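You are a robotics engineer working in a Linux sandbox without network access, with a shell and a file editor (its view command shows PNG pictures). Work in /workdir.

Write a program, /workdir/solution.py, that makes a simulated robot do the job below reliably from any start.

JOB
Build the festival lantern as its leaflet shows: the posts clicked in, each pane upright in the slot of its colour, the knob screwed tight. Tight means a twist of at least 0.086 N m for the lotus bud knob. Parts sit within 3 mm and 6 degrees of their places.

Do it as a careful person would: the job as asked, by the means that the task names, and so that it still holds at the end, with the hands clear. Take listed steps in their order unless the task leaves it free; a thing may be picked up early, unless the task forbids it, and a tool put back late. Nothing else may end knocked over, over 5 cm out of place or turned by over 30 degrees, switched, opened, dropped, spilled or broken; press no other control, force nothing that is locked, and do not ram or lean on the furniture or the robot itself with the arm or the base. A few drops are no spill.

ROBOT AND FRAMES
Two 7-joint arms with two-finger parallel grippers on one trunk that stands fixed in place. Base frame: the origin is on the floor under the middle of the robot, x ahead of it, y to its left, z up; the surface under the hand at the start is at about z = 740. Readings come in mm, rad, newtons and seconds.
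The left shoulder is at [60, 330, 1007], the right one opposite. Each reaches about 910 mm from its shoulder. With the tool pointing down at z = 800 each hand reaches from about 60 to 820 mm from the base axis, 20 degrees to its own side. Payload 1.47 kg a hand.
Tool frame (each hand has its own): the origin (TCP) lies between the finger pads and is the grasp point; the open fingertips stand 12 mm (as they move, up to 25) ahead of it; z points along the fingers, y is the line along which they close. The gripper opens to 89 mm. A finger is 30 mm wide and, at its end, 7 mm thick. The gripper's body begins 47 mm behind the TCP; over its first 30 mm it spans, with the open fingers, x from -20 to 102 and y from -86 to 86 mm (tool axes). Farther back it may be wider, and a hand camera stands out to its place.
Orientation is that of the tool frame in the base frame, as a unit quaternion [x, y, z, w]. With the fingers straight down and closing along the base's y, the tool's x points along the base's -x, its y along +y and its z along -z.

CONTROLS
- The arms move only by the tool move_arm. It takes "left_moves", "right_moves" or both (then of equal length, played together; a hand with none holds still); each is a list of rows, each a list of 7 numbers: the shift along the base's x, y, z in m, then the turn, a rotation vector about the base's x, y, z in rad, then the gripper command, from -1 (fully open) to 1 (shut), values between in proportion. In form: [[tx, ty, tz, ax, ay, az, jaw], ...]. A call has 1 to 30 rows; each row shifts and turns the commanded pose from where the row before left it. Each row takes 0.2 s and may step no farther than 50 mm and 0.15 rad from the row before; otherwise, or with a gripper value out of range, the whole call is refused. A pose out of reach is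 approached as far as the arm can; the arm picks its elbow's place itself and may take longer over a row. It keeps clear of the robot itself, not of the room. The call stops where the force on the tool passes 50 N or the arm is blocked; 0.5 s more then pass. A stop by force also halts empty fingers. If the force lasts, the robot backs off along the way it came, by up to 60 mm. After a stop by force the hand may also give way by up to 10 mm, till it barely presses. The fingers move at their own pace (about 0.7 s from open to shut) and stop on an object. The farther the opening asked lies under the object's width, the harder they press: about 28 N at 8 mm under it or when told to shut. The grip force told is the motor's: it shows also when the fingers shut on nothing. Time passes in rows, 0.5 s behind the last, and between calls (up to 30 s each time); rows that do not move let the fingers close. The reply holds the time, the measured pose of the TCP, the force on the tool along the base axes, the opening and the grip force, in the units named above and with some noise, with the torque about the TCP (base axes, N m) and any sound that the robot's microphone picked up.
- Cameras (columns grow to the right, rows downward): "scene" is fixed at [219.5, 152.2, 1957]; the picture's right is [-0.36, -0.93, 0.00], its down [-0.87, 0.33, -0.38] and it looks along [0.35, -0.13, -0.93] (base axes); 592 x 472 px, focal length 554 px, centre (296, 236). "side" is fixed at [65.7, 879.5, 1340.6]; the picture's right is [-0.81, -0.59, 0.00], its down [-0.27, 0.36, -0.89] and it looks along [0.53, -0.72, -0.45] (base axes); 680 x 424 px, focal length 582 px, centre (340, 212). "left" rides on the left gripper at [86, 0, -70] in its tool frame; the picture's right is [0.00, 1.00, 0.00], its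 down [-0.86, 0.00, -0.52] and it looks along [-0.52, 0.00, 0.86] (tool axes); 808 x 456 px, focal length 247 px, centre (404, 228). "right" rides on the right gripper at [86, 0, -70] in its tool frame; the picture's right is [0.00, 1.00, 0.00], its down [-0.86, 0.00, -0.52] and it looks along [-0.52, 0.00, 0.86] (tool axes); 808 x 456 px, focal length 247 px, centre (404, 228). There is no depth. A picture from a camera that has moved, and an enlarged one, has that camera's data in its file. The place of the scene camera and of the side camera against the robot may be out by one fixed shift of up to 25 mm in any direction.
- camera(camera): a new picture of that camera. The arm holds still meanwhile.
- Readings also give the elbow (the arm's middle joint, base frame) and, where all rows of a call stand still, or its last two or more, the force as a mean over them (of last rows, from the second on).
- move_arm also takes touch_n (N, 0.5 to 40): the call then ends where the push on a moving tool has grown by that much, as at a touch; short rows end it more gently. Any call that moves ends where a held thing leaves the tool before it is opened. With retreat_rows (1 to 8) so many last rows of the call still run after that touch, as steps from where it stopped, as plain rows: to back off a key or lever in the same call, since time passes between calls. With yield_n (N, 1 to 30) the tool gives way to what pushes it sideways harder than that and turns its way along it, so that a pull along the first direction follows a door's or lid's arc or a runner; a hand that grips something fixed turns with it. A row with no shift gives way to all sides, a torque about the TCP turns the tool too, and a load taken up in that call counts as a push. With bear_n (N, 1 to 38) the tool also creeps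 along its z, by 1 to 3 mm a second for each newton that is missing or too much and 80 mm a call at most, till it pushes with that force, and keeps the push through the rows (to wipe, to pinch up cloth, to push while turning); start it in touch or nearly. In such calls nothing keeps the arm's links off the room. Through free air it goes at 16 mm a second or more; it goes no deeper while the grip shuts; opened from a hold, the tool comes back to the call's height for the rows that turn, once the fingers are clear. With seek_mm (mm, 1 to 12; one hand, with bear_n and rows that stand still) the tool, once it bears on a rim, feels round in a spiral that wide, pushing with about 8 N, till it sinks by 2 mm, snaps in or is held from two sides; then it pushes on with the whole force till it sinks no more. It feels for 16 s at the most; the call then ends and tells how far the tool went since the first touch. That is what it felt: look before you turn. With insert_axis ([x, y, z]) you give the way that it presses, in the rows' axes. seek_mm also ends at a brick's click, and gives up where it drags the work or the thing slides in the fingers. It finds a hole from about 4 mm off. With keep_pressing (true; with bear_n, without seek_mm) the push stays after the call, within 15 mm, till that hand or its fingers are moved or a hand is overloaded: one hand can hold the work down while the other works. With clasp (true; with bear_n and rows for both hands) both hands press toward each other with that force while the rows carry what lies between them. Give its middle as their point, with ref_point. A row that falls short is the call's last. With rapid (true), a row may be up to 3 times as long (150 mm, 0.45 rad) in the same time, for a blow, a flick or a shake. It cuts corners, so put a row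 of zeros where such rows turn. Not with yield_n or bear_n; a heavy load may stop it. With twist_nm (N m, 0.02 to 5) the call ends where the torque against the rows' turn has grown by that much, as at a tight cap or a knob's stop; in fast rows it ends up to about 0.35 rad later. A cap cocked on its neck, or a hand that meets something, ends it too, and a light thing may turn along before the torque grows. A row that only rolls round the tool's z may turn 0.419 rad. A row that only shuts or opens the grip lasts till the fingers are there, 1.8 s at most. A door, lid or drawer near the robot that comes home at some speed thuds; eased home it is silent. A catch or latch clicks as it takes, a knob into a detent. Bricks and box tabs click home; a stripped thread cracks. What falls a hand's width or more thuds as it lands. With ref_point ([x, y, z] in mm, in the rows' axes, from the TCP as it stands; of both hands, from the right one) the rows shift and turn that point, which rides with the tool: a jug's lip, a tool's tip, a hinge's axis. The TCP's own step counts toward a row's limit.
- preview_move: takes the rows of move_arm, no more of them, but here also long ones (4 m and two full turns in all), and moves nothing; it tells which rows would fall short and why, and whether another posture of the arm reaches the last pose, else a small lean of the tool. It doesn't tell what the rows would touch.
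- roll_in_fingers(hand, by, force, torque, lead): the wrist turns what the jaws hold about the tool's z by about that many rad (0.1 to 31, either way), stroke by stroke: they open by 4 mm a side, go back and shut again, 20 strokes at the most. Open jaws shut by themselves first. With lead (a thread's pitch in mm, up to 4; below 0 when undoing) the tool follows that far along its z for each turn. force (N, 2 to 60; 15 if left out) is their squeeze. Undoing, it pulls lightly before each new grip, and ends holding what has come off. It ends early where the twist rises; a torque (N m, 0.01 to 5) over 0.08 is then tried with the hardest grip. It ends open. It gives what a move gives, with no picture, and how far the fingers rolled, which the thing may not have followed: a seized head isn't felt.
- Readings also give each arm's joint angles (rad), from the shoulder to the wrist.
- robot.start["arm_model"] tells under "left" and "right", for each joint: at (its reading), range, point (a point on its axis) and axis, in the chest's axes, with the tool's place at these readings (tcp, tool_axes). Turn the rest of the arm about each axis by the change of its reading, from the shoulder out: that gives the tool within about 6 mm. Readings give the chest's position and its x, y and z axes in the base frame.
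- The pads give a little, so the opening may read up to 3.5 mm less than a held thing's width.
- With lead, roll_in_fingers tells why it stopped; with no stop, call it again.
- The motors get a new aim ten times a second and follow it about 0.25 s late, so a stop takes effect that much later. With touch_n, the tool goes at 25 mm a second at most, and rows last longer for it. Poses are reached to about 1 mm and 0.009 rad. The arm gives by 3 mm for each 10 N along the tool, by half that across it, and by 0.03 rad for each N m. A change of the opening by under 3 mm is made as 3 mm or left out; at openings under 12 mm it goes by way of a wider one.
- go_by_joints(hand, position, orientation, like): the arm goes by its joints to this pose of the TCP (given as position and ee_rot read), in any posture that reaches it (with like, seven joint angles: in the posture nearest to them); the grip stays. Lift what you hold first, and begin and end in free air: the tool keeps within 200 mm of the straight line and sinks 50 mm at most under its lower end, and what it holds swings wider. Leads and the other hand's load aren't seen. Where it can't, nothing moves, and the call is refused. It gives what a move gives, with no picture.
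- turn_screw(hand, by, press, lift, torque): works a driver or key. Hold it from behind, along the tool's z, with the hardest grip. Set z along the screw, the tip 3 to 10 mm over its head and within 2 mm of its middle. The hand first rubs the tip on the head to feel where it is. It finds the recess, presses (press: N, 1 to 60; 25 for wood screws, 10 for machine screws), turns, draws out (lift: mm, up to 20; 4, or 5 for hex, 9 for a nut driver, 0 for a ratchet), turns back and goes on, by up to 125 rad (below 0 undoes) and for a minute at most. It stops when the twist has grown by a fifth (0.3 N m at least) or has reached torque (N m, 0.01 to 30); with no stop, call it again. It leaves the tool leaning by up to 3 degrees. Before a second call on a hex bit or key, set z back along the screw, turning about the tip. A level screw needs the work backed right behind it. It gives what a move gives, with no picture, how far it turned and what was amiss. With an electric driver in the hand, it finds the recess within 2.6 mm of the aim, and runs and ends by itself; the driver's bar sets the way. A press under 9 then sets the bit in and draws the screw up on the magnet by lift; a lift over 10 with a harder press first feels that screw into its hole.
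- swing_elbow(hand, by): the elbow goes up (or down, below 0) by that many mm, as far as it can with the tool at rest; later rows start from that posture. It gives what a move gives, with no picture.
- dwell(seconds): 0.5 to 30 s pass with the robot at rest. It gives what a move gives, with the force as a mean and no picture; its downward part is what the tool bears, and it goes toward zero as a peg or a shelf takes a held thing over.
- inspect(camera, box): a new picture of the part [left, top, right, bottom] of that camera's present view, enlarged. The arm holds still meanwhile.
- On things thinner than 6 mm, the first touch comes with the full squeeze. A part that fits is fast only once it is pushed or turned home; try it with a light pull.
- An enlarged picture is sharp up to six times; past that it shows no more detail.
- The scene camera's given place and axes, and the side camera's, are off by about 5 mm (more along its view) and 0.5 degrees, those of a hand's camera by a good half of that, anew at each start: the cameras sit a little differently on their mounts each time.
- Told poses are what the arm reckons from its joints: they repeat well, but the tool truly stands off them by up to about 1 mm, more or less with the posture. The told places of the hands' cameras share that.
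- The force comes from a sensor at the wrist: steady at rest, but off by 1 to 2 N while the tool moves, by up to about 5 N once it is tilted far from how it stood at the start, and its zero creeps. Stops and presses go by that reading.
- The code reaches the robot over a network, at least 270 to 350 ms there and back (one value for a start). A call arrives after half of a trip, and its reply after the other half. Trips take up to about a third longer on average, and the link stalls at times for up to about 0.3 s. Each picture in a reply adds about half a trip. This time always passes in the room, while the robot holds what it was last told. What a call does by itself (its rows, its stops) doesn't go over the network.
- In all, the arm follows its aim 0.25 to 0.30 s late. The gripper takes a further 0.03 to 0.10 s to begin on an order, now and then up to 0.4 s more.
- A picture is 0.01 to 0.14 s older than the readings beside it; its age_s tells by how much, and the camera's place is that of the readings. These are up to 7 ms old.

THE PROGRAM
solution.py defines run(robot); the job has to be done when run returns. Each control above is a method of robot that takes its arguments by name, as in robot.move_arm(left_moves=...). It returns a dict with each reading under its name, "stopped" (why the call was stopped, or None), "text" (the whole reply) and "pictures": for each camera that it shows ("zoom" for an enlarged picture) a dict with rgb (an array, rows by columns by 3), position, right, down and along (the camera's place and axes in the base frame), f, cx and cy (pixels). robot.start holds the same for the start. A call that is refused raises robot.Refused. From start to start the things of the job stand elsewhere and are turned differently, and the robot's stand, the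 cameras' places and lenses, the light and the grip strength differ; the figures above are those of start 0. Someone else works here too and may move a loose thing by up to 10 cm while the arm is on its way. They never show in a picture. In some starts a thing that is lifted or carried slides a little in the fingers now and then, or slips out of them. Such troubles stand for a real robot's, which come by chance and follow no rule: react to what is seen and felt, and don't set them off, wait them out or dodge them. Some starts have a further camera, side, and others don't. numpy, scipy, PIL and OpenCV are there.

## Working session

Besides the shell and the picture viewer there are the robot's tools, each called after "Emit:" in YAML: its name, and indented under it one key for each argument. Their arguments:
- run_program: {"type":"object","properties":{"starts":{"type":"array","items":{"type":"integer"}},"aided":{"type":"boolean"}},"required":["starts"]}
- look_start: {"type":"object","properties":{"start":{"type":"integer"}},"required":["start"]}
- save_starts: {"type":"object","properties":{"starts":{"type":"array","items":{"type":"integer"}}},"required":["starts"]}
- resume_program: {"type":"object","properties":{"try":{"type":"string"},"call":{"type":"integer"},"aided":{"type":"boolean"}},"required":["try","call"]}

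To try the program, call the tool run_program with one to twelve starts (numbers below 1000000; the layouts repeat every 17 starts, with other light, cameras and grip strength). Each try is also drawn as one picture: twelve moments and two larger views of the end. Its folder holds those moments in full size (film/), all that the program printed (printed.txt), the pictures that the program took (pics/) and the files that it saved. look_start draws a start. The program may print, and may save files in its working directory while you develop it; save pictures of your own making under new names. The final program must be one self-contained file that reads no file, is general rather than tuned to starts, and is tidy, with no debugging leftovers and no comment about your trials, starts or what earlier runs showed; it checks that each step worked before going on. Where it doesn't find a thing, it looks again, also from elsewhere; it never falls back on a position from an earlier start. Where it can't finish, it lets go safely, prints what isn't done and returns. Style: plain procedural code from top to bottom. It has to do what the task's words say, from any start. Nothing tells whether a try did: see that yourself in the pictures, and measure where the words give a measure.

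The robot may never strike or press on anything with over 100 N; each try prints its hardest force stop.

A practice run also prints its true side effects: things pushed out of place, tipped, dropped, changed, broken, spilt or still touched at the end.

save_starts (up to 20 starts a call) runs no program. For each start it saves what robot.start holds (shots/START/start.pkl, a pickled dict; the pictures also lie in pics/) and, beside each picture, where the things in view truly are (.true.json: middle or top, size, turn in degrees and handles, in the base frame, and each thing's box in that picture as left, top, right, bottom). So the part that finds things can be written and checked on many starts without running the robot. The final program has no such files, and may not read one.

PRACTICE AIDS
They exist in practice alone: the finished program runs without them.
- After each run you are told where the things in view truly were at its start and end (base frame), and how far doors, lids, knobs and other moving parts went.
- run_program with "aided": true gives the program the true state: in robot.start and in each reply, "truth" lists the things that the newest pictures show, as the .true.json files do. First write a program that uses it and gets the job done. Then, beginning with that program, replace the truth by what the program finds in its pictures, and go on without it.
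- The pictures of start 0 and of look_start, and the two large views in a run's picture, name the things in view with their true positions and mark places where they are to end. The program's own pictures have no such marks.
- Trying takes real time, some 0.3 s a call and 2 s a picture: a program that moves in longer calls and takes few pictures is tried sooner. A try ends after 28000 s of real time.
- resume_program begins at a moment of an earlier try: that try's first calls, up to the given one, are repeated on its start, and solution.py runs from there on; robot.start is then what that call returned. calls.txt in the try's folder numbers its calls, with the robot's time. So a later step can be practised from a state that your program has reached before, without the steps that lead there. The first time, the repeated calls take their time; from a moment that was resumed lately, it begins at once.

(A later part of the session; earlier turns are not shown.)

```bash
cd /workdir; ls; wc -l src/*.py; cat /tmp/sum.sh; cat lg.sh
```

```text
__pycache__
build.sh
data
dev
lg.sh
mk.sh
mont.py
pics
runs
shots
show.py
solution.py
src
start0
tr.py
v
   114 src/10_head.py
   240 src/20_shapes.py
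   153 src/30_arm.py
   415 src/40_vision.py
   172 src/50_find.py
   268 src/55_survey.py
   285 src/57_fallen.py
   238 src/60_move.py
   354 src/70_plan.py
   486 src/80_handle.py
   172 src/90_job.py
  2897 total
# notes (dev only)
Leaflet order: 1 base, 2 lamp in centre ring, 3 drum on lamp pin, 4 six posts, 5 panes orange(hare) blue(moon) green(lotus), 6 yellow(star) red(carp) purple(drum), 7 frame, 8 roof, 9 knob (lies on side at start).
Rack near->far: green, orange, red, blue, purple, yellow (35 mm pitch). tr.py: truth(s). mont.py out cols w files.
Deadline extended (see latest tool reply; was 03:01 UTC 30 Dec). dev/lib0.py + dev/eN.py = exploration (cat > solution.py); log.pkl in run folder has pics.
Tool tilt 80deg at z=800 -> forearm hit table (60 N). move_arm replies have no pictures. Run of 62 calls/35 pics ~2 min.
Do NOT view a picture in the same batch as the script making it (stale pics waste context).
show.py RUN [cols w "[ids]"] -> v/a.png. dev/geo.py,g1.py: geometry measuring on run 003 (cal003.npy).
Plan: edge-model fitting, hand-eye calibration on base (errors ~3-4mm), tool with camera outward + tilt for reach (tool down reach ~715 from shoulder),
 move base nearer if allowed, other hand as observer before insertion, far panes need edge grip + re-rack, knob stand-up by 45deg grip.
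GEOMETRY (mm, z from part's foot): base hex R108 plate z4..18, sockets R80 at corners (ro9.6, bore 6.2+chamfer, top 32), rails +-3.1..7.4 len ~59 top 30, centre ring ro19.8 ri~15.8 top 26.
 lamp r15 0..32, (12,34), flame (9,34)(10,42)(6.5,52)(3,58), pin r2.5 to 94, tip 100, collar r6 80..82. post r6 0..124, rings 45,90 (+-1.5), pin r3.3 124..130 tip 136; block top 22, post foot z5, pitch 40.
 drum r27 0..50, red bands 44.5..49.5, hub r7 44..56 hole r3. frame hub r16 top 32, stud r3 to 64 (M6x1). roof hub r18 28..44 hole r4. pane 59x5x118, rack foot z6.
Run 004 (start 1): base is loose (5 N), lifted by centre ring (TCP z 783.5, w 39) and moved 115 mm: NO side effect. Lamp placed OK (foot z 758). 
 Deltas seem relative to last COMMANDED pose (track it); each move has ~0.6mm/0.2deg random error, joints have deadband. Arm gets stuck in bad postures (joint 6/7 limit) -> need own IK + go_by_joints.
 Drum at 887,-209 with tilt 45: 'arm is stretched'. Posts pressed with 30N seek: z mid 827 (foot 759), no click told yet.
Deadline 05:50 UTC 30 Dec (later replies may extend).
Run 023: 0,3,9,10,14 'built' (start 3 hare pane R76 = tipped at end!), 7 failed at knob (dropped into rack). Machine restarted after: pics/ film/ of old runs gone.
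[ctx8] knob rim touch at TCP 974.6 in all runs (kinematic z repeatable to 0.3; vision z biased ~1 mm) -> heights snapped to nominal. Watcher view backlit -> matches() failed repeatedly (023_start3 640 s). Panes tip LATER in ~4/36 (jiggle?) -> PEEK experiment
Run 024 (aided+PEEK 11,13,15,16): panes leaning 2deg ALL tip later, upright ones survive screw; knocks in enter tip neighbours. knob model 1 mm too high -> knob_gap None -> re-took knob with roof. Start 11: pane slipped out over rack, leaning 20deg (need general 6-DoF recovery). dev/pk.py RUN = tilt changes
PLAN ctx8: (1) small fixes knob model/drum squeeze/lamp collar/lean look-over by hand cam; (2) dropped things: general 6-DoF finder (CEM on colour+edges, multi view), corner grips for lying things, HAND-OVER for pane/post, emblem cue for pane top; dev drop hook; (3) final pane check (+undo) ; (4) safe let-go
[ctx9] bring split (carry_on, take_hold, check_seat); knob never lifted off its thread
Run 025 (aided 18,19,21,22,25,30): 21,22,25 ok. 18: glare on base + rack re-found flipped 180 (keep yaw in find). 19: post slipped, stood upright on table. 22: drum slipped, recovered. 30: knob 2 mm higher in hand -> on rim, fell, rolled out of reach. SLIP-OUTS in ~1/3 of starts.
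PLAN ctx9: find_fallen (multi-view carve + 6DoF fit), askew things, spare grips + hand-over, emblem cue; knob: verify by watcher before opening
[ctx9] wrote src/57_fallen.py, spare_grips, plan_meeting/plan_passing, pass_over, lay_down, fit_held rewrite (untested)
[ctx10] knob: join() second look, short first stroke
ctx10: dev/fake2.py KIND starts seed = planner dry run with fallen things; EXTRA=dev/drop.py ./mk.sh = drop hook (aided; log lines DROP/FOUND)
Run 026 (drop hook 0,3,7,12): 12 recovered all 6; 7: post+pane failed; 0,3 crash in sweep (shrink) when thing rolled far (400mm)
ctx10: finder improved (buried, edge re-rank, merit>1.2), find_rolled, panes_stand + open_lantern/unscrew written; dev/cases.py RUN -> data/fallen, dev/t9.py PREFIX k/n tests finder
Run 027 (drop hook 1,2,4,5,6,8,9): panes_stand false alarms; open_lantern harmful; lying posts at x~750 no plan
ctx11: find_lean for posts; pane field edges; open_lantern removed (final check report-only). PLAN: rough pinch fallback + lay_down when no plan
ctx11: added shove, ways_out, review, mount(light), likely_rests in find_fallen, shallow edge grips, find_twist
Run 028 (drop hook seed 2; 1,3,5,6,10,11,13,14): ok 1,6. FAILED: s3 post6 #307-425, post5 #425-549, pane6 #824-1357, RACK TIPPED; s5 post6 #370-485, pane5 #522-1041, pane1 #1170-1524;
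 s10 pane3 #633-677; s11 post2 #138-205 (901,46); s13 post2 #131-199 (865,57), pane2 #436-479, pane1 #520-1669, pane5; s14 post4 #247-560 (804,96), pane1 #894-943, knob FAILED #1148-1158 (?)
#!/bin/bash
# run a b
W=170 /workdir/lg.sh $1 $2 $3 | grep "DROP\|FOUND\|^< \(plan_move\|plan_shove\|grasp False\|take False\|pass_over\|put \|lay_down\|release\|bring\|plan_passing None\|look_at False\)\|STOP.*pass" | sed 's/ T \[[^]]*\]//; s/\.[0-9]*//g; s/lantern //g; s/askew/a/; s/TRUTH/T/; s/^< //; s/ ([0-9]*s)//' | cut -c1-${C:-120} | uniq -c | sed 's/^ *1 //; s/^ *//' | tr '\n' ';'; echo
#!/bin/bash
# lg.sh RUN FROM TO : compact log between call numbers
awk -v a=$2 -v b=$3 'match($0,/#[0-9]+ t/){n=substr($0,RSTART+1,RLENGTH-3)+0} n>b{exit} n>=a' /workdir/runs/$1*/log.txt | grep -v "travel\|fit \[[0-9]*\] scene\|^ *[<>] find_lost\|^ *> \(find_again\|let_go\|plan_move\|take\|look_at\)\|^ *< \(find_again\|let_go\) True" | sed 's/stopped in row \([0-9]*\)[^:]*: \(.\{30\}\).*/STOP\1 \2/; s/{.touch_n.: \([0-9]*\)}/T\1/; s/^ *//; s/  */ /g; s/\[ /[/g' | cut -c1-${W:-125}
```

```bash
cd /workdir; cat src/90_job.py
```

```text
# ---------------------------------------------------------------- the job

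def put_back(thing, stations):
    """Frees the hand of a thing that could not be put where it should go."""
    hand = thing["host"]
    for station in stations + way_stations(thing)[:3]:
        if thing["host"] == hand and thing["grip"]["places"] and put(thing, station, 0.0):
            release(thing, station, hand)
    if thing["host"] == hand:
        lay_down(thing)


def carry_on(thing, goals):
    """Carries a thing one hop nearer to the goals. Gives the station where a hand now holds it."""
    hop = plan_move(thing, goals)
    if hop is None:
        if thing["host"] is None:
            shove(thing)
        return None
    station, hand, grip, angle, end_angle = hop
    start = thing["station"] if thing["host"] else table_station(at_rest(thing, thing["pose"]))
    back = [] if thing["host"] or is_askew(thing) else [start]
    thing["stations"] = [start, station or goals[0]]
    if take(thing, hand, grip, angle) and (station or pass_over(thing, goals[0])) \
            and put(thing, station or goals[0], end_angle):
        return station or goals[0]
    thing["failures"].append((hand, grip["cost"]))
    if thing["host"] in HANDS:
        put_back(thing, back)
    return None


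def bring(thing, goals, fasten=None):
    """Brings a thing to one of the goals, by way of other places if it takes another grip.
    fasten is what remains to be done there before the hand lets go."""
    for _ in range(10):
        refresh()
        if not find_missing():
            return False
        if not fasten and any(sits_at(thing, goal) for goal in goals):
            return True
        if fasten and is_at(thing, goals[0]):
            station = goals[0] if take_hold(thing, goals[0]) else None
        else:
            station = carry_on(thing, goals)
        if station:
            hand, arrived = thing["host"], any(station is goal for goal in goals)
            fast = arrived and fasten is not None and fasten(thing, station)
            if release(thing, station, hand) and arrived and not fasten or fast:
                return True
    return False


def slide_base():
    """Draws the base along the table to where both hands reach all round it."""
    base = THINGS["base"]
    for _ in range(4):
        refresh()
        start = base["pose"][0]
        if max(norm((start - shoulder(hand))[:2]) for hand in HANDS) < 590:
            return True
        others = cKDTree(skin_of(known_things(family(base)))[:, :2])
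        spots = SITE + grid(span(100, 10), span(60, 10), [0])
        way = start + np.linspace(0.2, 1, 9)[:, None, None] * (spots - start)
        room = others.query(way[..., :2])[0] - 108
        far = np.max([norm((spots - shoulder(hand))[:, :2]) for hand in HANDS], axis=0)
        merit = (0.3 * room[-1].clip(max=50) - far.clip(min=560) - 0.1 * norm(spots - start)
                 - 1000 * (room.min(0) < min(6, others.query(start[:2])[0] - 109)))
        spot = spots[merit.argmax()]
        if norm(spot - start) < 12:
            return True
        hand, grip, angle = plan_slide(base, spot)
        if hand is None:
            return False
        if grasp(base, hand, grip, angle):
            aim = STATE["aim"][hand]
            shift = (spot - base["pose"][0]) * (1, 1, 0) + 0.5 * UP
            play(hand, straight(aim, shifted(aim, shift), 10))
            let_go(hand, grip["opening"])
            set_pose(base, at_rest(base, base["pose"]))
            look_at(base, hand)
    return False


def stand_knob():
    knob = THINGS["knob"]
    spots = [station for station in way_stations(knob) if is_upright(station["seat"])]
    return bring(knob, spots)


def mount(stations):
    """Brings the named parts to their stations, unless they are there."""
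    return all(is_at(THINGS[name], station) or bring(THINGS[name], [station])
               for name, station in stations.items())


def set_pane(pane, slot):
    """Brings a pane to its slot, and straightens it as long as it tips there."""
    for _ in range(5):
        if not bring(pane, [slot]):
            return False
        if lean_of(pane) < 3 * DEG:
            break
        straighten(pane)
    return True


def set_panes_upright(slots):
    """Straightens the panes till all stand plumb: one that leans would tip at the next jolt."""
    for _ in range(12):
        refresh()
        if not look_over_panes():
            continue
        pane = max(of_kind("pane"), key=lean_of)
        if lean_of(pane) < 1.1 * DEG:
            return True
        straighten(pane)
        if not set_pane(pane, slots[pane["colour"]]):
            return False
    return look_over_panes() and max(map(lean_of, of_kind("pane"))) < 2.5 * DEG


def build():
    """The leaflet's steps in their order. Gives the first that is left undone."""
    if not survey():
        return "finding the parts"
    stand_knob()
    light = {"lamp": make_station("base", (PLATE * UP, LEVEL), 7.6, 26, 28),
             "drum": make_station("lamp", (38 * UP, LEVEL), 18, 72, 32, 2.5, foot=38)}
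    if not mount(light):
        return "the lamp and its shadow drum"
    slide_base()
    sockets = [make_station("base", socket, 13.6, 145, 20, 3.0, steepest=0) for socket in SOCKETS]
    sockets.sort(key=lambda socket: -norm(seat_pose(socket)[0] - shoulder("left")))
    for socket in sockets:
        post = min(of_kind("post"), key=lambda post: (post["host"] == "base",
                                                      norm(post["pose"][0] - shoulder("left"))))
        if not (bring(post, [socket], press) and mount(light)):
            return "the posts"
    slots = {colour: make_station("base", STATE["slots"][colour], 13.0, 148, 40)
             for colour in PANE_ORDER}
    for colour, slot in slots.items():
        pane = next(pane for pane in of_kind("pane") if pane["colour"] == colour)
        if not (set_pane(pane, slot) and mount(light)):
            return f"the {colour} pane"
    if not set_panes_upright(slots):
        return "setting the panes upright"
    if not bring(THINGS["frame"], [make_station("base", (142 * UP, LEVEL), 12, 24, 95)]):
        return "the top frame"
    on_frame = make_station("frame", (10 * UP, LEVEL), 32, 60, 110, 2.5, foot=22)
    if not bring(THINGS["roof"], [on_frame]):
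        return "the roof"
    on_roof = make_station("roof", (44 * UP, LEVEL), 10, 25, 25, 7.7, steepest=0)
    if not bring(THINGS["knob"], [on_roof], screw):
        return "the knob"
    return None if panes_stand() else "setting upright a pane that has tipped under the roof"


def run(robot):
    take_stock(robot)
    for hand in HANDS:
        go_by_joints(hand, parking_pose(hand))
    try:
        undone = build()
    except (robot.Refused, ValueError, IndexError, cv2.error) as error:
        undone = f"the step at hand ({error})"
    for hand in HANDS:
        for thing in riders(hand):
            lay_down(thing)
    for hand in HANDS:
        park(hand)
    print("The lantern is built." if undone is None else f"Not done: {undone}, and what follows.")
```

```bash
cd /workdir; ls runs | tail -12; ./lg.sh 028_start14 1100 1200 | tail -50
```

```text
027_start5
027_start6
027_start8
027_start9
028_start1
028_start10
028_start11
028_start13
028_start14
028_start3
028_start5
028_start6
< shove None 
< plan_move None 
> shove knob
> plan_shove knob
< plan_shove None 
< shove None 
< plan_move None 
> shove knob
> plan_shove knob
< plan_shove None 
< shove None 
< plan_move None 
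> shove knob
> plan_shove knob
< plan_shove None 
< shove None 
< plan_move None 
> shove knob
> plan_shove knob
< plan_shove None 
< shove None 
< bring False (5s)
#1159 t3188 l15 [420. 701.2 1039.8] F [-0.9 0.5 -0.5] T [-20 -110 -10] w 88.7 0.0 
#1160 t3194 r23 [418.9 -700.7 1040.7] F [-1.3 -1.5 0.1] T [220 -160 -20] w 51.1 0.0 
#1161 t3195 go_by_joints r0 [420.5 -700.2 1040.3] F [-1.5 -1.4 -0.2] T [200 -210 -20] w 51.1 0.0 
END leaflet [826.1 251.3 739.9] yaw -2.0 z [-0. 0.] None False None
END base [515.8 -2.8 740. ] yaw 23.9 z [-0. 0.] None False None
END roof [515.4 -2.7 892. ] yaw 23.6 z [0.1 0.1] frame False None
END frame [515.9 -3. 882. ] yaw -36.2 z [0. 0.1] base False None
END rack [688.1 -155.9 739.6] yaw 77.9 z [-0.2 0.1] None False None
END block [604.1 226. 740. ] yaw 3.8 z [0.1 -0. ] None False None
END drum [515.7 -2.3 796. ] yaw -17.3 z [0.3 0.1] lamp False None
END lamp [515.5 -2.7 758. ] yaw -17.1 z [0.2 0.3] base False None
END knob [433.3 -286.4 736.3] yaw -34.9 z [0.9 0.2] None False None
END post 1 [507.5 -82.7 758. ] yaw -28.6 z [0.2 0. ] base False None
END pane 1 [2000. 0. 740.] yaw 0.0 z [0. 0.] nowhere False yellow
END post 2 [580.8 -50.1 758. ] yaw 23.9 z [0.2 0. ] base False None
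END pane 2 [487.9 62.2 758. ] yaw 23.9 z [0.3 -0.5] base False purple
END post 3 [442.5 -35.6 758. ] yaw 24.1 z [0.2 0. ] base False None
END pane 3 [585.7 -10.1 758. ] yaw 84.0 z [-0.5 0. ] base False blue
END post 4 [1999.9 -3.1 729. ] yaw -0.1 z [0.4 0.1] base False None
END pane 4 [448.3 5.9 758. ] yaw 84.1 z [-0.6 -0.1] base False red
END post 5 [451.1 44.3 758. ] yaw 24.0 z [0.1 -0.1] base False None
END pane 5 [558.3 54.2 758. ] yaw -36.2 z [-0.4 -0.5] base False orange
END post 6 [524.2 76.8 758. ] yaw 24.1 z [0.1 0. ] base False None
END pane 6 [545.3 -66.8 758. ] yaw -156.3 z [-0.1 0.4] base False green
mount scene [9. 1.5 25.6] [-0.1 0.1 -0.1]
mount right [-0.5 0.8 -0.6] [-0.2 0.2 0. ]
mount left [-2.5 -2.1 -3.4] [0.2 0.1 0. ]
mount side [0. 0. 0.] [-0. -0. -0.]
```

```bash
cd /workdir; cat src/70_plan.py
```

```text
# ---------------------------------------------------------------- choosing grips

BACK = 65.0   # how far behind its grip the hand waits and looks

# Where round parts are held: the width there, the height, the lowest that the fingers may come,
# how deep and how far aside the part lies on the pads, a cost, and the tilts of the tool.
ROUND_GRIPS = {
    "lamp": [(30, 22, 10.5, (22, 13), 0, 0.0, (45, 35, 55, 65)),
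             (12, 81, 59, (10,), 0, 3.5, (45, 55, 65))],
    "drum": [(54, 27, 4, (22, 13), 0, 0.0, (0, 20, 35, 50, 62, 72, 90)),
             (54, 46, 4, (7,), 0, 1.0, (30, 35, 40, 45, 50, 58, 65)),
             (14, 55, 51, (3,), -12, 3.0, (40, 45, 50, 58, 65))],
    "post": [(12, 115, 60, (22,), 0, 0.0, (0, 15, 30, 45))],
    "frame": [(32, 18, 9, (22, 13), 0, 0.0, (0, 15, 30, 45, 60))],
    "roof": [(36, 36, 30.5, (22, 13), 0, 0.0, (0, 15, 30, 45, 60))],
}
# The tilts at which the knob is taken where it lies; the first and last can stand it up.
KNOB_TILTS = (-30, 90, -90, 75, -75, 105, -105, -60, 120, -120, -45, 135, 60)


def make_grip(point, yaw, tilt, deep, aside, width, cost):
    """A grip that has a point of the thing on the pads, so deep behind their ends and so aside."""
    axes = tool_axes(yaw * DEG, tilt * DEG)
    return {"pose": (point - axes @ vec(aside, 0, fingertip(width) - deep), axes), "tilt": tilt,
            "width": width, "opening": width + (12 if width < 10 else 15), "cost": cost,
            "places": True}


def grips_of(kind):
    """The ways to hold a kind of thing, in its own frame, the surest first."""
    grips = []
    if kind == "base":
        for tilt in (0, 30, -30, 45, -45):
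            lowest = PLATE + 3 + 15 * math.sin(abs(tilt) * DEG)
            point = carry(SLOTS[0], vec(0, 0, lowest - PLATE))
            grips.append(make_grip(point, 120, tilt, 0, 0, 14.8, abs(tilt) / 100))
    elif kind == "pane":
        for tilt in (0, 15, -15, 30, -30):
            grips.append(make_grip(vec(0, 0, 106), 0, tilt, 17, 0, 5, abs(tilt) / 40))
        grips.append(dict(make_grip(vec(0, 0, 109), 0, 0, 8, 0, 5, 0.9), opening=12.3))
        for tilt, deep in ((20, 15), (35, 15), (50, 15), (65, 12)):
            grips.append(make_grip(vec(0, 0, 98), 90, tilt, deep, 0, 59, 0.6 + tilt / 100))
        for tilt in (1, -1, 15, -15, 30, -30, 45, -45):
            grips.append(make_grip(vec(0, np.sign(tilt) * 1.5, 96), 90, tilt, 0,
                                   np.sign(tilt) * 15, 59, 3 + abs(tilt) / 50))
    elif kind == "knob":
        grips.append(make_grip(20 * UP, 0, 0, 16, 0, 26.6, 0))
        for k, tilt in enumerate(KNOB_TILTS):
            lean = abs(90 - abs(tilt)) * DEG
            deep = 11.1 / (math.sin(lean) + math.cos(lean))
            aside = np.sign(tilt * (90 - abs(tilt))) * (15 - deep)
            grips.append(make_grip(18.4 * UP, 0, tilt, deep, aside, 26.6, 0.1 + 0.03 * k))
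    else:
        yaws = (0, 20, 40) if SHAPES[kind]["fold"] else (0,)
        for width, height, lowest, depths, aside, cost, tilts in ROUND_GRIPS[kind]:
            for tilt, yaw, deep in itertools.product(tilts, yaws, depths):
                if tilt < 40 and deep < depths[0]:
                    continue
                deep = min(deep, width / 2 - 1.5) if tilt == 90 else deep
                floor = lowest + deep * math.cos(tilt * DEG) + (15 + aside) * math.sin(tilt * DEG)
                grips.append(make_grip(max(height, floor) * UP, yaw, tilt, deep, aside, width,
                                       cost + 0.15 * tilts.index(tilt) + 5 / deep))
    return sorted(grips, key=lambda grip: grip["cost"])


def spare_grips(kind):
    """Further ways to hold a thing that has fallen, till the other hand takes it. Low ones are
    best, for they leave the top to that hand."""
    tilts, ways = (-120, -90, -60, 45, 60, 75, 90, 105, 120, 135, 150, 180), []
    width, heights = {"pane": (59, (18, 42, 59, 98)), "post": (12, (15, 40, 65, 90, 115)),
                      "lamp": (30, (16,)), "drum": (54, (16,))}.get(kind, (0, ()))
    for height, tilt in itertools.product(heights, tilts):
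        ways.append((height * UP, 90, tilt, 13, width))
    for height, tilt in itertools.product(heights, (-90, 90) if kind == "pane" else tilts[:9]):
        ways.append((height * UP, 90, tilt, 0.5 if kind == "pane" else 4.0, width))
    for x, z, slant in grid((-17, 0, 17), (12, 59, 106), (-30, 0, 30)) if kind == "pane" else ():
        ways.append((vec(x, 0, z), 0, slant - heading((np.sign(z - 59), np.sign(x))) / DEG, 15, 5))
    skin, grips = cKDTree(SHAPES[kind]["skin"]), []
    for k, (point, yaw, tilt, deep, width) in enumerate(ways):
        cost = abs(point[2] - 45) / 60 + 2 * (point[2] > 75) + 0.5 / deep + k / 1e4
        grip = dict(make_grip(point, yaw, tilt, deep, 0, width, cost), places=False)
        if hand_gap(skin, grip["pose"], grip["opening"]) > 3:
            grips += [grip, dict(grip, opening=width + 7, cost=cost + 0.8)]
    return sorted(grips, key=lambda grip: grip["cost"])


def backed(tool, distance=BACK):
    return shifted(tool, -distance * tool[1][:, 2])


def best_stance(hand, tree, thing, pose, rise, grip, angles=None):
    """The easiest way to have this grip on a thing at a pose, which may be any of those that look
    alike: its cost and that turn of the thing. There must be room to rise and to back off."""
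    fold, near, tools = thing["shape"]["fold"] or 96, [], []
    for angle in angles or np.arange(fold) * 2 * math.pi / fold:
        tool = compose((pose[0], pose[1] @ spin(angle)), grip["pose"])
        if tool[1][2, 2] < 0.1 and norm(carry(tool, vec(0, 0, -247)) - shoulder(hand)) < 735:
            tips, body = np.minimum(table_gaps(tool, grip["width"]),
                                    table_gaps(tool, grip["opening"]))
            near += [(angle, tool)] * bool(tips > 1 and body > 8)
    for angle, tool in (near[k] for k in thinned(len(near), 30)):
        _, lean, roll = split_axes(hand, tool)
        cost = 0.15 * abs(roll) + 0.8 * abs(lean[0]) + 1.5 * max(lean[1], 0)
        if lean[1] < 0.65 and abs(lean[0]) < 1.0:
            tools.append((cost, angle, [tool, shifted(tool, rise * UP), backed(tool)]))
    if not tools:
        return math.inf, 0.0
    joints, strain = postures(hand, [pose for _, _, poses in tools for pose in poses])
    strain, best = strain.reshape(-1, 3).max(1), (math.inf, 0.0)
    costs = np.array([cost for cost, _, _ in tools]) + 1.5 * strain ** 3
    for k in np.argsort(costs):
        if strain[k] > 1 or costs[k] >= best[0]:
            continue
        tool, risen, behind_it = tools[k][2]
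        arm = arm_gaps(tree, hand, joints[3 * k:3 * k + 3]).min()
        gap = hand_gap(tree, tool, grip["opening"]) if arm > 4 else 0
        if gap > 1.5:
            gap = min(gap, hand_gap(tree, tool, grip["width"]), hand_gap(tree, risen, grip["width"]),
                      *(hand_gap(tree, backed(tool, back), grip["opening"]) for back in (30, BACK)))
        if gap > 1.5:
            cost = costs[k] + 0.12 * max(8 - gap, 0) + 0.05 * max(25 - arm, 0)
            best = min(best, (cost, tools[k][1]))
    return best


def best_hop(thing, start, end, known, grips):
    """The cheapest hand and grip that serve at two stations: (cost, hand, grip, turn, turn)."""
    best = (math.inf,)
    for (g, grip), hand in itertools.product(enumerate(grips), HANDS):
        cost, turns = grip["cost"] + 0.8 * thing["failures"].count((hand, grip["cost"])), []
        for station in (start, end):
            key = id(station), hand, g
            if cost >= best[0] or abs(grip["tilt"]) > station["steepest"]:
                break
            if hand not in known:
                known[hand] = obstacles(hand, family(thing), parked=True)
            if key not in known:
                known[key] = best_stance(hand, known[hand], thing, seat_pose(station),
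                                         station["rise"], grip)
            cost += known[key][0]
            turns.append(known[key][1])
        if len(turns) == 2 and cost < best[0]:
            best = cost, hand, grip, *turns
    return best


def free_spots(hand, thing):
    """Two clear spots of the table in easy reach of the hand, away from where the lantern grows."""
    skin = skin_of(known_things(family(thing)))
    spots = grid(range(300, 720, 15), range(-555, 556, 15))
    room = np.min([cKDTree(skin[:, :2]).query(spots)[0], norm(spots - SITE[:2]) - 150,
                   680 - np.abs(spots[:, 1]), spots[:, 0] - 170], axis=0)
    merit = ((room - thing["shape"]["radius"]).clip(max=110)
             - 0.4 * np.abs(norm(spots - shoulder(hand)[:2]) - 480)
             - 0.1 * np.abs(spots[:, 1] - shoulder(hand)[1]))
    first = spots[merit.argmax()]
    second = spots[(merit - 1000 * (norm(spots - first) < 130)).argmax()]
    return [spot for spot in (first, second)
            if room[(spots == spot).all(1)] > thing["shape"]["radius"] + 15]


def make_station(host, seat, entry, rise, size, short=1.5, foot=0.0, steepest=180):
    """A seat on a host. A part meets it at the height entry and is clear of all at rise. Its own
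    mouth is foot over its origin; size is half the joint's width. A touch that comes short of the
    seat by less than short counts as being in. steepest limits the tilt of the grip."""
    return {"host": host, "seat": seat, "entry": entry, "rise": rise, "size": size, "foot": foot,
            "mouth": entry + foot, "short": short, "steepest": steepest, "poor views": []}


def table_station(pose):
    """A place on the table; a thing is lowered there till it or a finger touches."""
    return make_station(None, pose, 0, 30, 0, 30.0)


def holder_station(holder, seat):
    return make_station(holder, seat, 16.5, 28, 42 if holder == "rack" else 20, 2.0)


def seat_pose(station):
    if station["host"] is None:
        return station["seat"]
    return compose(THINGS[station["host"]]["pose"], station["seat"])


def way_stations(thing):
    """Places where a thing may be put down, to be taken again by another grip."""
    if thing["kind"] in ("pane", "post"):
        holder, seats = ("rack", RACK_SLOTS) if thing["kind"] == "pane" else ("block", BLOCK_HOLES)
        taken = [rider["pose"][0] for rider in riders(holder)]
        return [holder_station(holder, seat) for seat in seats
                if all(norm(carry(THINGS[holder]["pose"], seat[0]) - p) > 15 for p in taken)]
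    stations = []
    for hand, (position, axes) in itertools.product(HANDS, resting_poses(thing["kind"])):
        for spot in free_spots(hand, thing):
            bearing = heading(spot - shoulder(hand)[:2])
            for yaw in (0,) if is_upright((position, axes)) else (1.8, -1.8):
                height = position[2] + 5 * is_upright((position, axes))
                stations.append(table_station((vec(*spot, height), spin(bearing + yaw) @ axes)))
    return stations


def plan_move(thing, goals):
    """The first hop of the cheapest way to one of the goals: (station, hand, grip, turn, turn).
    The station is None where the thing is best passed to the other hand."""
    here, known = make_station(None, thing["pose"], 0, rise_of(thing), 0), {}
    grips = grips_of(thing["kind"])

    def onward(start, hops):
        """The cost of the best way on from a station in so many hops, with its first hop."""
        best = math.inf, None
        for station in goals if hops == 1 else stations:
            cost, *hop = best_hop(thing, start, station, known, grips)
            if hops > 1 and cost < best[0]:
                cost += 1.5 + onward(station, hops - 1)[0]
            if cost < best[0]:
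                best = cost, (station, *hop)
        return best

    best = onward(here, 1)
    if best[0] > 4:
        stations = way_stations(thing)
        best = min(best, onward(here, 2), key=lambda way: way[0])
    if best[0] > 7:
        best = min(best, onward(here, 3), key=lambda way: way[0])
    if best[0] > 7:
        cost, *hop = best_hop(thing, here, here, {}, spare_grips(thing["kind"]))
        best = min(best, (7 + cost, (None, *hop)), key=lambda way: way[0])
    return best[1]


def plan_meeting(thing, on_thing, tried):
    """How the hand that holds a thing best offers it to the other hand, which is to have this
    pose on the thing: the cost and the pose. Poses like those tried cost more."""
    giver, taker = thing["host"], other_hand(thing["host"])
    middle, poses = carry(thing["in hand"], thing["shape"]["middle"]), {giver: []}
    for x, z, yaw, lean, roll in grid((420, 520), (980, 1060), (0.5, 1.0, 1.5),
                                      (0.2, 0.6, 1.0, 1.4), span(2.5, 0.42)):
        axes = tool_axes(-SIDE[giver] * yaw, lean) @ spin(roll)
        poses[giver].append((vec(x, 0, z) - axes @ middle, axes))
    poses[taker] = [compose(pose, compose(thing["in hand"], on_thing)) for pose in poses[giver]]
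    costs = np.array([sum(3.0 * (norm(turn_of(pose[1] @ old[1].T)) < 0.8) for old in tried)
                      for pose in poses[giver]], float)
    balls = []
    for hand in HANDS:
        joints, strain = postures(hand, poses[hand])
        wrists, pointing = arm_links(hand, joints)[0][:, 4], np.array([p[1] for p in poses[hand]])
        room = arm_gaps(obstacles(hand, [thing], parked=True), hand, joints)
        costs += (1.5 * strain ** 3 + 0.3 * joints[:, 4] ** 2 + 0.1 * np.abs(joints[:, 6])
                  + 3 * (0.7 - joints[:, 5]).clip(0) + 2 * (0.15 - joints[:, 1]).clip(0)
                  + 100 * ((strain > 0.9) | (room < 40) | (pointing[:, 2, 2] > 0)
                           | (SIDE[hand] * wrists[:, 1] < 40) | (wrists[:, 0] < 200)))
        balls.append(arm_balls(hand, joints))
    apart = (norm(balls[0][0][:, :, None] - balls[1][0][:, None])
             - balls[0][1][:, None] - balls[1][1]).min((1, 2))
    costs += 100 * (apart < 40) + 0.01 * (150 - apart).clip(0)
    return costs.min(), poses[giver][costs.argmin()]


def plan_passing(thing, station, tried):
    """How the other hand best takes the held thing: (meeting pose, grip, turn), or None. A grip
    that serves at the station comes first."""
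    taker, options = other_hand(thing["host"]), []
    tree, holder = obstacles(taker, [thing], parked=True), cKDTree(gripper_skin(thing["host"]))
    for grip in grips_of(thing["kind"]):
        cost = best_stance(taker, tree, thing, seat_pose(station), station["rise"], grip)[0]
        serves = cost < math.inf and abs(grip["tilt"]) <= station["steepest"]
        options.append((grip["cost"] + (cost if serves else 30), grip))
    options += [(20 + grip["cost"], grip) for grip in spare_grips(thing["kind"])]
    fold = thing["shape"]["fold"] or 8
    for _, grip in sorted(options, key=lambda pair: pair[0]):
        best = 100, None
        for angle in np.arange(fold) * 2 * math.pi / fold:
            on_thing = compose((0 * UP, spin(angle)), grip["pose"])
            gap = min(hand_gap(holder, backed(compose(thing["pose"], on_thing), back),
                               grip["opening"]) for back in (0, 30, BACK))
            if gap > 8:
                cost, meeting = plan_meeting(thing, on_thing, tried)
                best = min(best, (cost + 10 / gap, (meeting, grip, angle)), key=lambda way: way[0])
        if best[1]:
            return best[1]
    return None


def plan_slide(thing, spot):
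    """The hand, grip and turn with which a thing is best slid to a spot, unturned."""
    best, way = (math.inf, None, None, 0.0), straight(thing["pose"], (spot, thing["pose"][1]), 70)
    for hand in HANDS:
        tree = obstacles(hand, family(thing), parked=True)
        whole = obstacles(hand, parked=True)
        for grip, angle in itertools.product(grips_of(thing["kind"]), np.arange(6) * 60 * DEG):
            cost = grip["cost"] + best_stance(hand, whole, thing, thing["pose"], 0,
                                              dict(grip, width=grip["opening"]), [angle])[0]
            if cost < best[0]:
                cost += max(best_stance(hand, tree, thing, pose, 0, grip, [angle])[0] for pose in way)
            if cost < best[0]:
                best = cost, hand, grip, angle
    return best[1:]


def pushers(thing, way):
    """Places for the shut fingers beside a thing, from which they can push it that way."""
    own, middle = cKDTree(skin_of([thing])), middle_of(thing)
    levels = {1.5, max(middle[2] - TABLE - 4.5, 1.5)}
    for tilt, aside, level, quarter in itertools.product((0, 0.35, 0.7), (0, -15, 15), levels,
                                                         range(4)):
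        axes = tool_axes(heading(way) + quarter * math.pi / 2, tilt)
        tool = middle + aside * np.cross(UP, way) - fingertip(0) * axes[:, 2], axes
        tool = shifted(tool, (level - table_gaps(tool, 0)[0]) * UP)
        touching = [back for back in range(0, 130, 5)
                    if hand_gap(own, shifted(tool, -back * way), 0) < 1]
        if touching:
            yield shifted(tool, -(touching[-1] + 13) * way)


def plan_shove(thing):
    """How a fallen thing that no grip suits is pushed to where there is room round it:
    (hand, the tool's first pose, its shift), or None."""
    others, skin, ranked = known_things([thing]), skin_of([thing]), []
    skin, flat = skin[thinned(len(skin), 400)], cKDTree(skin_of(others)[:, :2])
    for way, length in itertools.product(ring_of(1, 0, 16), (60, 110)):
        path = skin + UP + np.linspace(0.1, 1, 12)[:, None, None] * length * way
        room, (x, y, _) = flat.query(path[-1, :, :2])[0].clip(max=40), path[-1].mean(0)
        far = min(norm(vec(x, y) - shoulder(hand)[:2]) for hand in HANDS)
        astray = max(far - 600, 0) + 3 * max(330 - x, 0) + 3 * max(abs(y) - 530, 0)
        if buried(path.reshape(-1, 3), others).mean() < 0.003:
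            ranked.append((0.4 * astray + 0.05 * length - room.min() - room.mean(), way, length))
    trees = obstacles("left", parked=True), obstacles("left", [thing], parked=True)
    for _, way, length in sorted(ranked, key=lambda row: row[0]):
        for tool, hand in itertools.product(pushers(thing, way), HANDS):
            grip = {"pose": ORIGIN, "width": 0, "opening": 0}
            if all(best_stance(hand, trees[k > 0], thing, shifted(tool, k * (length + 13) / 6 * way),
                               0, grip, [0.0])[0] < 3 for k in range(7)):
                return hand, tool, (length + 13) * way
    return None


def ways_out(thing):
    """Level shifts, the shortest first, after which a loose thing can be drawn straight up."""
    others, skin = known_things([thing]), skin_of([thing])
    skin, shares = skin[thinned(len(skin), 400)] + 2 * UP, np.linspace(0.05, 1, 20)[:, None, None]
    for shift in [0 * UP, *np.vstack([ring_of(length, 0, 16) for length in (20, 40, 60, 80)])]:
        path = np.r_[skin + shares * shift, skin + shift + shares * 120 * UP]
        if buried(path.reshape(-1, 3), others).mean() < 0.002:
            yield shift


def rise_of(thing):
    """How far a thing must be drawn straight up to be free."""
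    if thing["host"]:
        return thing["station"]["rise"]
    tree, skin = cKDTree(skin_of(known_things([thing]))), skin_of([thing])
    return next((rise for rise in range(12, 200, 10) if load_gap(tree, skin + rise * UP) > 8), 200)
```

```bash
cd /workdir; grep -n "knob" runs/028_start14/log.txt | cut -c1-170 | head -40; ls runs/028_start14 | head -20
```

```text
40:  > find knob view:scene
41:   fit [19] scene knob [403.5 319.9 752.1] yaw -179.4 z [-57.2  -0.6] moved [-0.2 -1.5  0.1] 0.6deg ev 0.99 0.88 182
42:   fit [20] scene knob [370.8 326.9 752. ] yaw -20.9 z [ 53.4 -20.4] moved [-0.5  0.4  0. ] 2.0deg ev 0.62 0.77 182
43:   fit [21] scene knob [402.8 311.1 752. ] yaw 151.5 z [-50.3  27.3] moved [0. 1. 0.] 2.6deg ev 0.59 0.74 208
44:   fit [22] scene knob [403.5 319.8 752.1] yaw -179.4 z [-57.2  -0.6] moved [-0.2 -0.9  0.1] 0.6deg ev 0.99 0.88 182
45:   fit [23] scene knob [371.6 328.2 752. ] yaw -27.6 z [ 50.6 -26.5] moved [-0.6  0.   0. ] 3.4deg ev 0.32 0.77 184
46:   fit [24] scene knob [392.6 319.5 740. ] yaw 0.0 z [-0.  0.] moved [-0.2 -0.1 -0. ] 0.0deg ev 0.48 0.72 95
107: fit [33] scene knob [408.6 304.5 752. ] yaw 179.9 z [-57.2   0.1] moved [ 0.9  0.2 -0. ] 2.4deg ev 0.97 0.80 182
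115:CHECKPOINT 39 stand_knob 
116:> stand_knob
117: > bring knob [@None @None @None @None]
126:  fit [46] scene knob [408.9 304.3 752. ] yaw 179.4 z [-57.2   0.6] moved [ 0.2  0.4 -0. ] 2.2deg ev 0.97 0.80 182
129:  > plan_move knob [@None @None @None @None]
131:  > take knob right grip-30/26.6 3.14
132:   > grasp knob right grip-30/26.6 3.14
152:  > plan_move knob [@None @None @None @None]
154:  > take knob right grip-30/26.6 3.14
155:   > grasp knob right grip-30/26.6 3.14
174:  > plan_move knob [@None @None @None @None]
176:  > take knob right grip-30/26.6 3.14
177:   > grasp knob right grip-30/26.6 3.14
196:  > plan_move knob [@None @None @None @None]
198:  > take knob right grip-75/26.6 3.08
199:   > grasp knob right grip-75/26.6 3.08
205:    > look_at knob right
206:     > find_again knob right view:right
207:      fit [71] right knob [408.8 302.8 751.6] yaw -179.5 z [-57.2  -0.5] moved [ 0.2  0.2 -0.4] 0.7deg ev 0.87 0.71 213
218:  > put knob @None 3.14
224:   > lower knob @None
228:  > release knob @None right
233:   > look_at knob right
234:    > find_again knob right view:right
235:     fit [72] right knob [ 436.9 -284.3  751.6] yaw 154.2 z [-19.3  53.8] moved [ 0.4  0.1 -0.4] 0.4deg ev 0.87 0.78 213
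249:  > plan_move knob [@None @None @None @None]
251:  > take knob left grip-30/26.6 3.08
252:   > grasp knob left grip-30/26.6 3.08
260:    > look_at knob left
261:     > find_again knob left view:left
262:      fit [81] left knob [ 435.9 -283.4  751.6] yaw 154.1 z [-19.2  53.8] moved [ 0.  -0.1 -0.4] 0.1deg ev 0.90 0.86 195
272:  > put knob @None 2.36
calls.txt
ck1078.bin
ck1085.bin
ck1118.bin
ck1148.bin
ck123.bin
ck160.bin
ck174.bin
ck2.bin
ck211.bin
ck247.bin
ck39.bin
ck560.bin
ck644.bin
ck678.bin
ck709.bin
ck748.bin
ck788.bin
ck894.bin
ck91.bin
```

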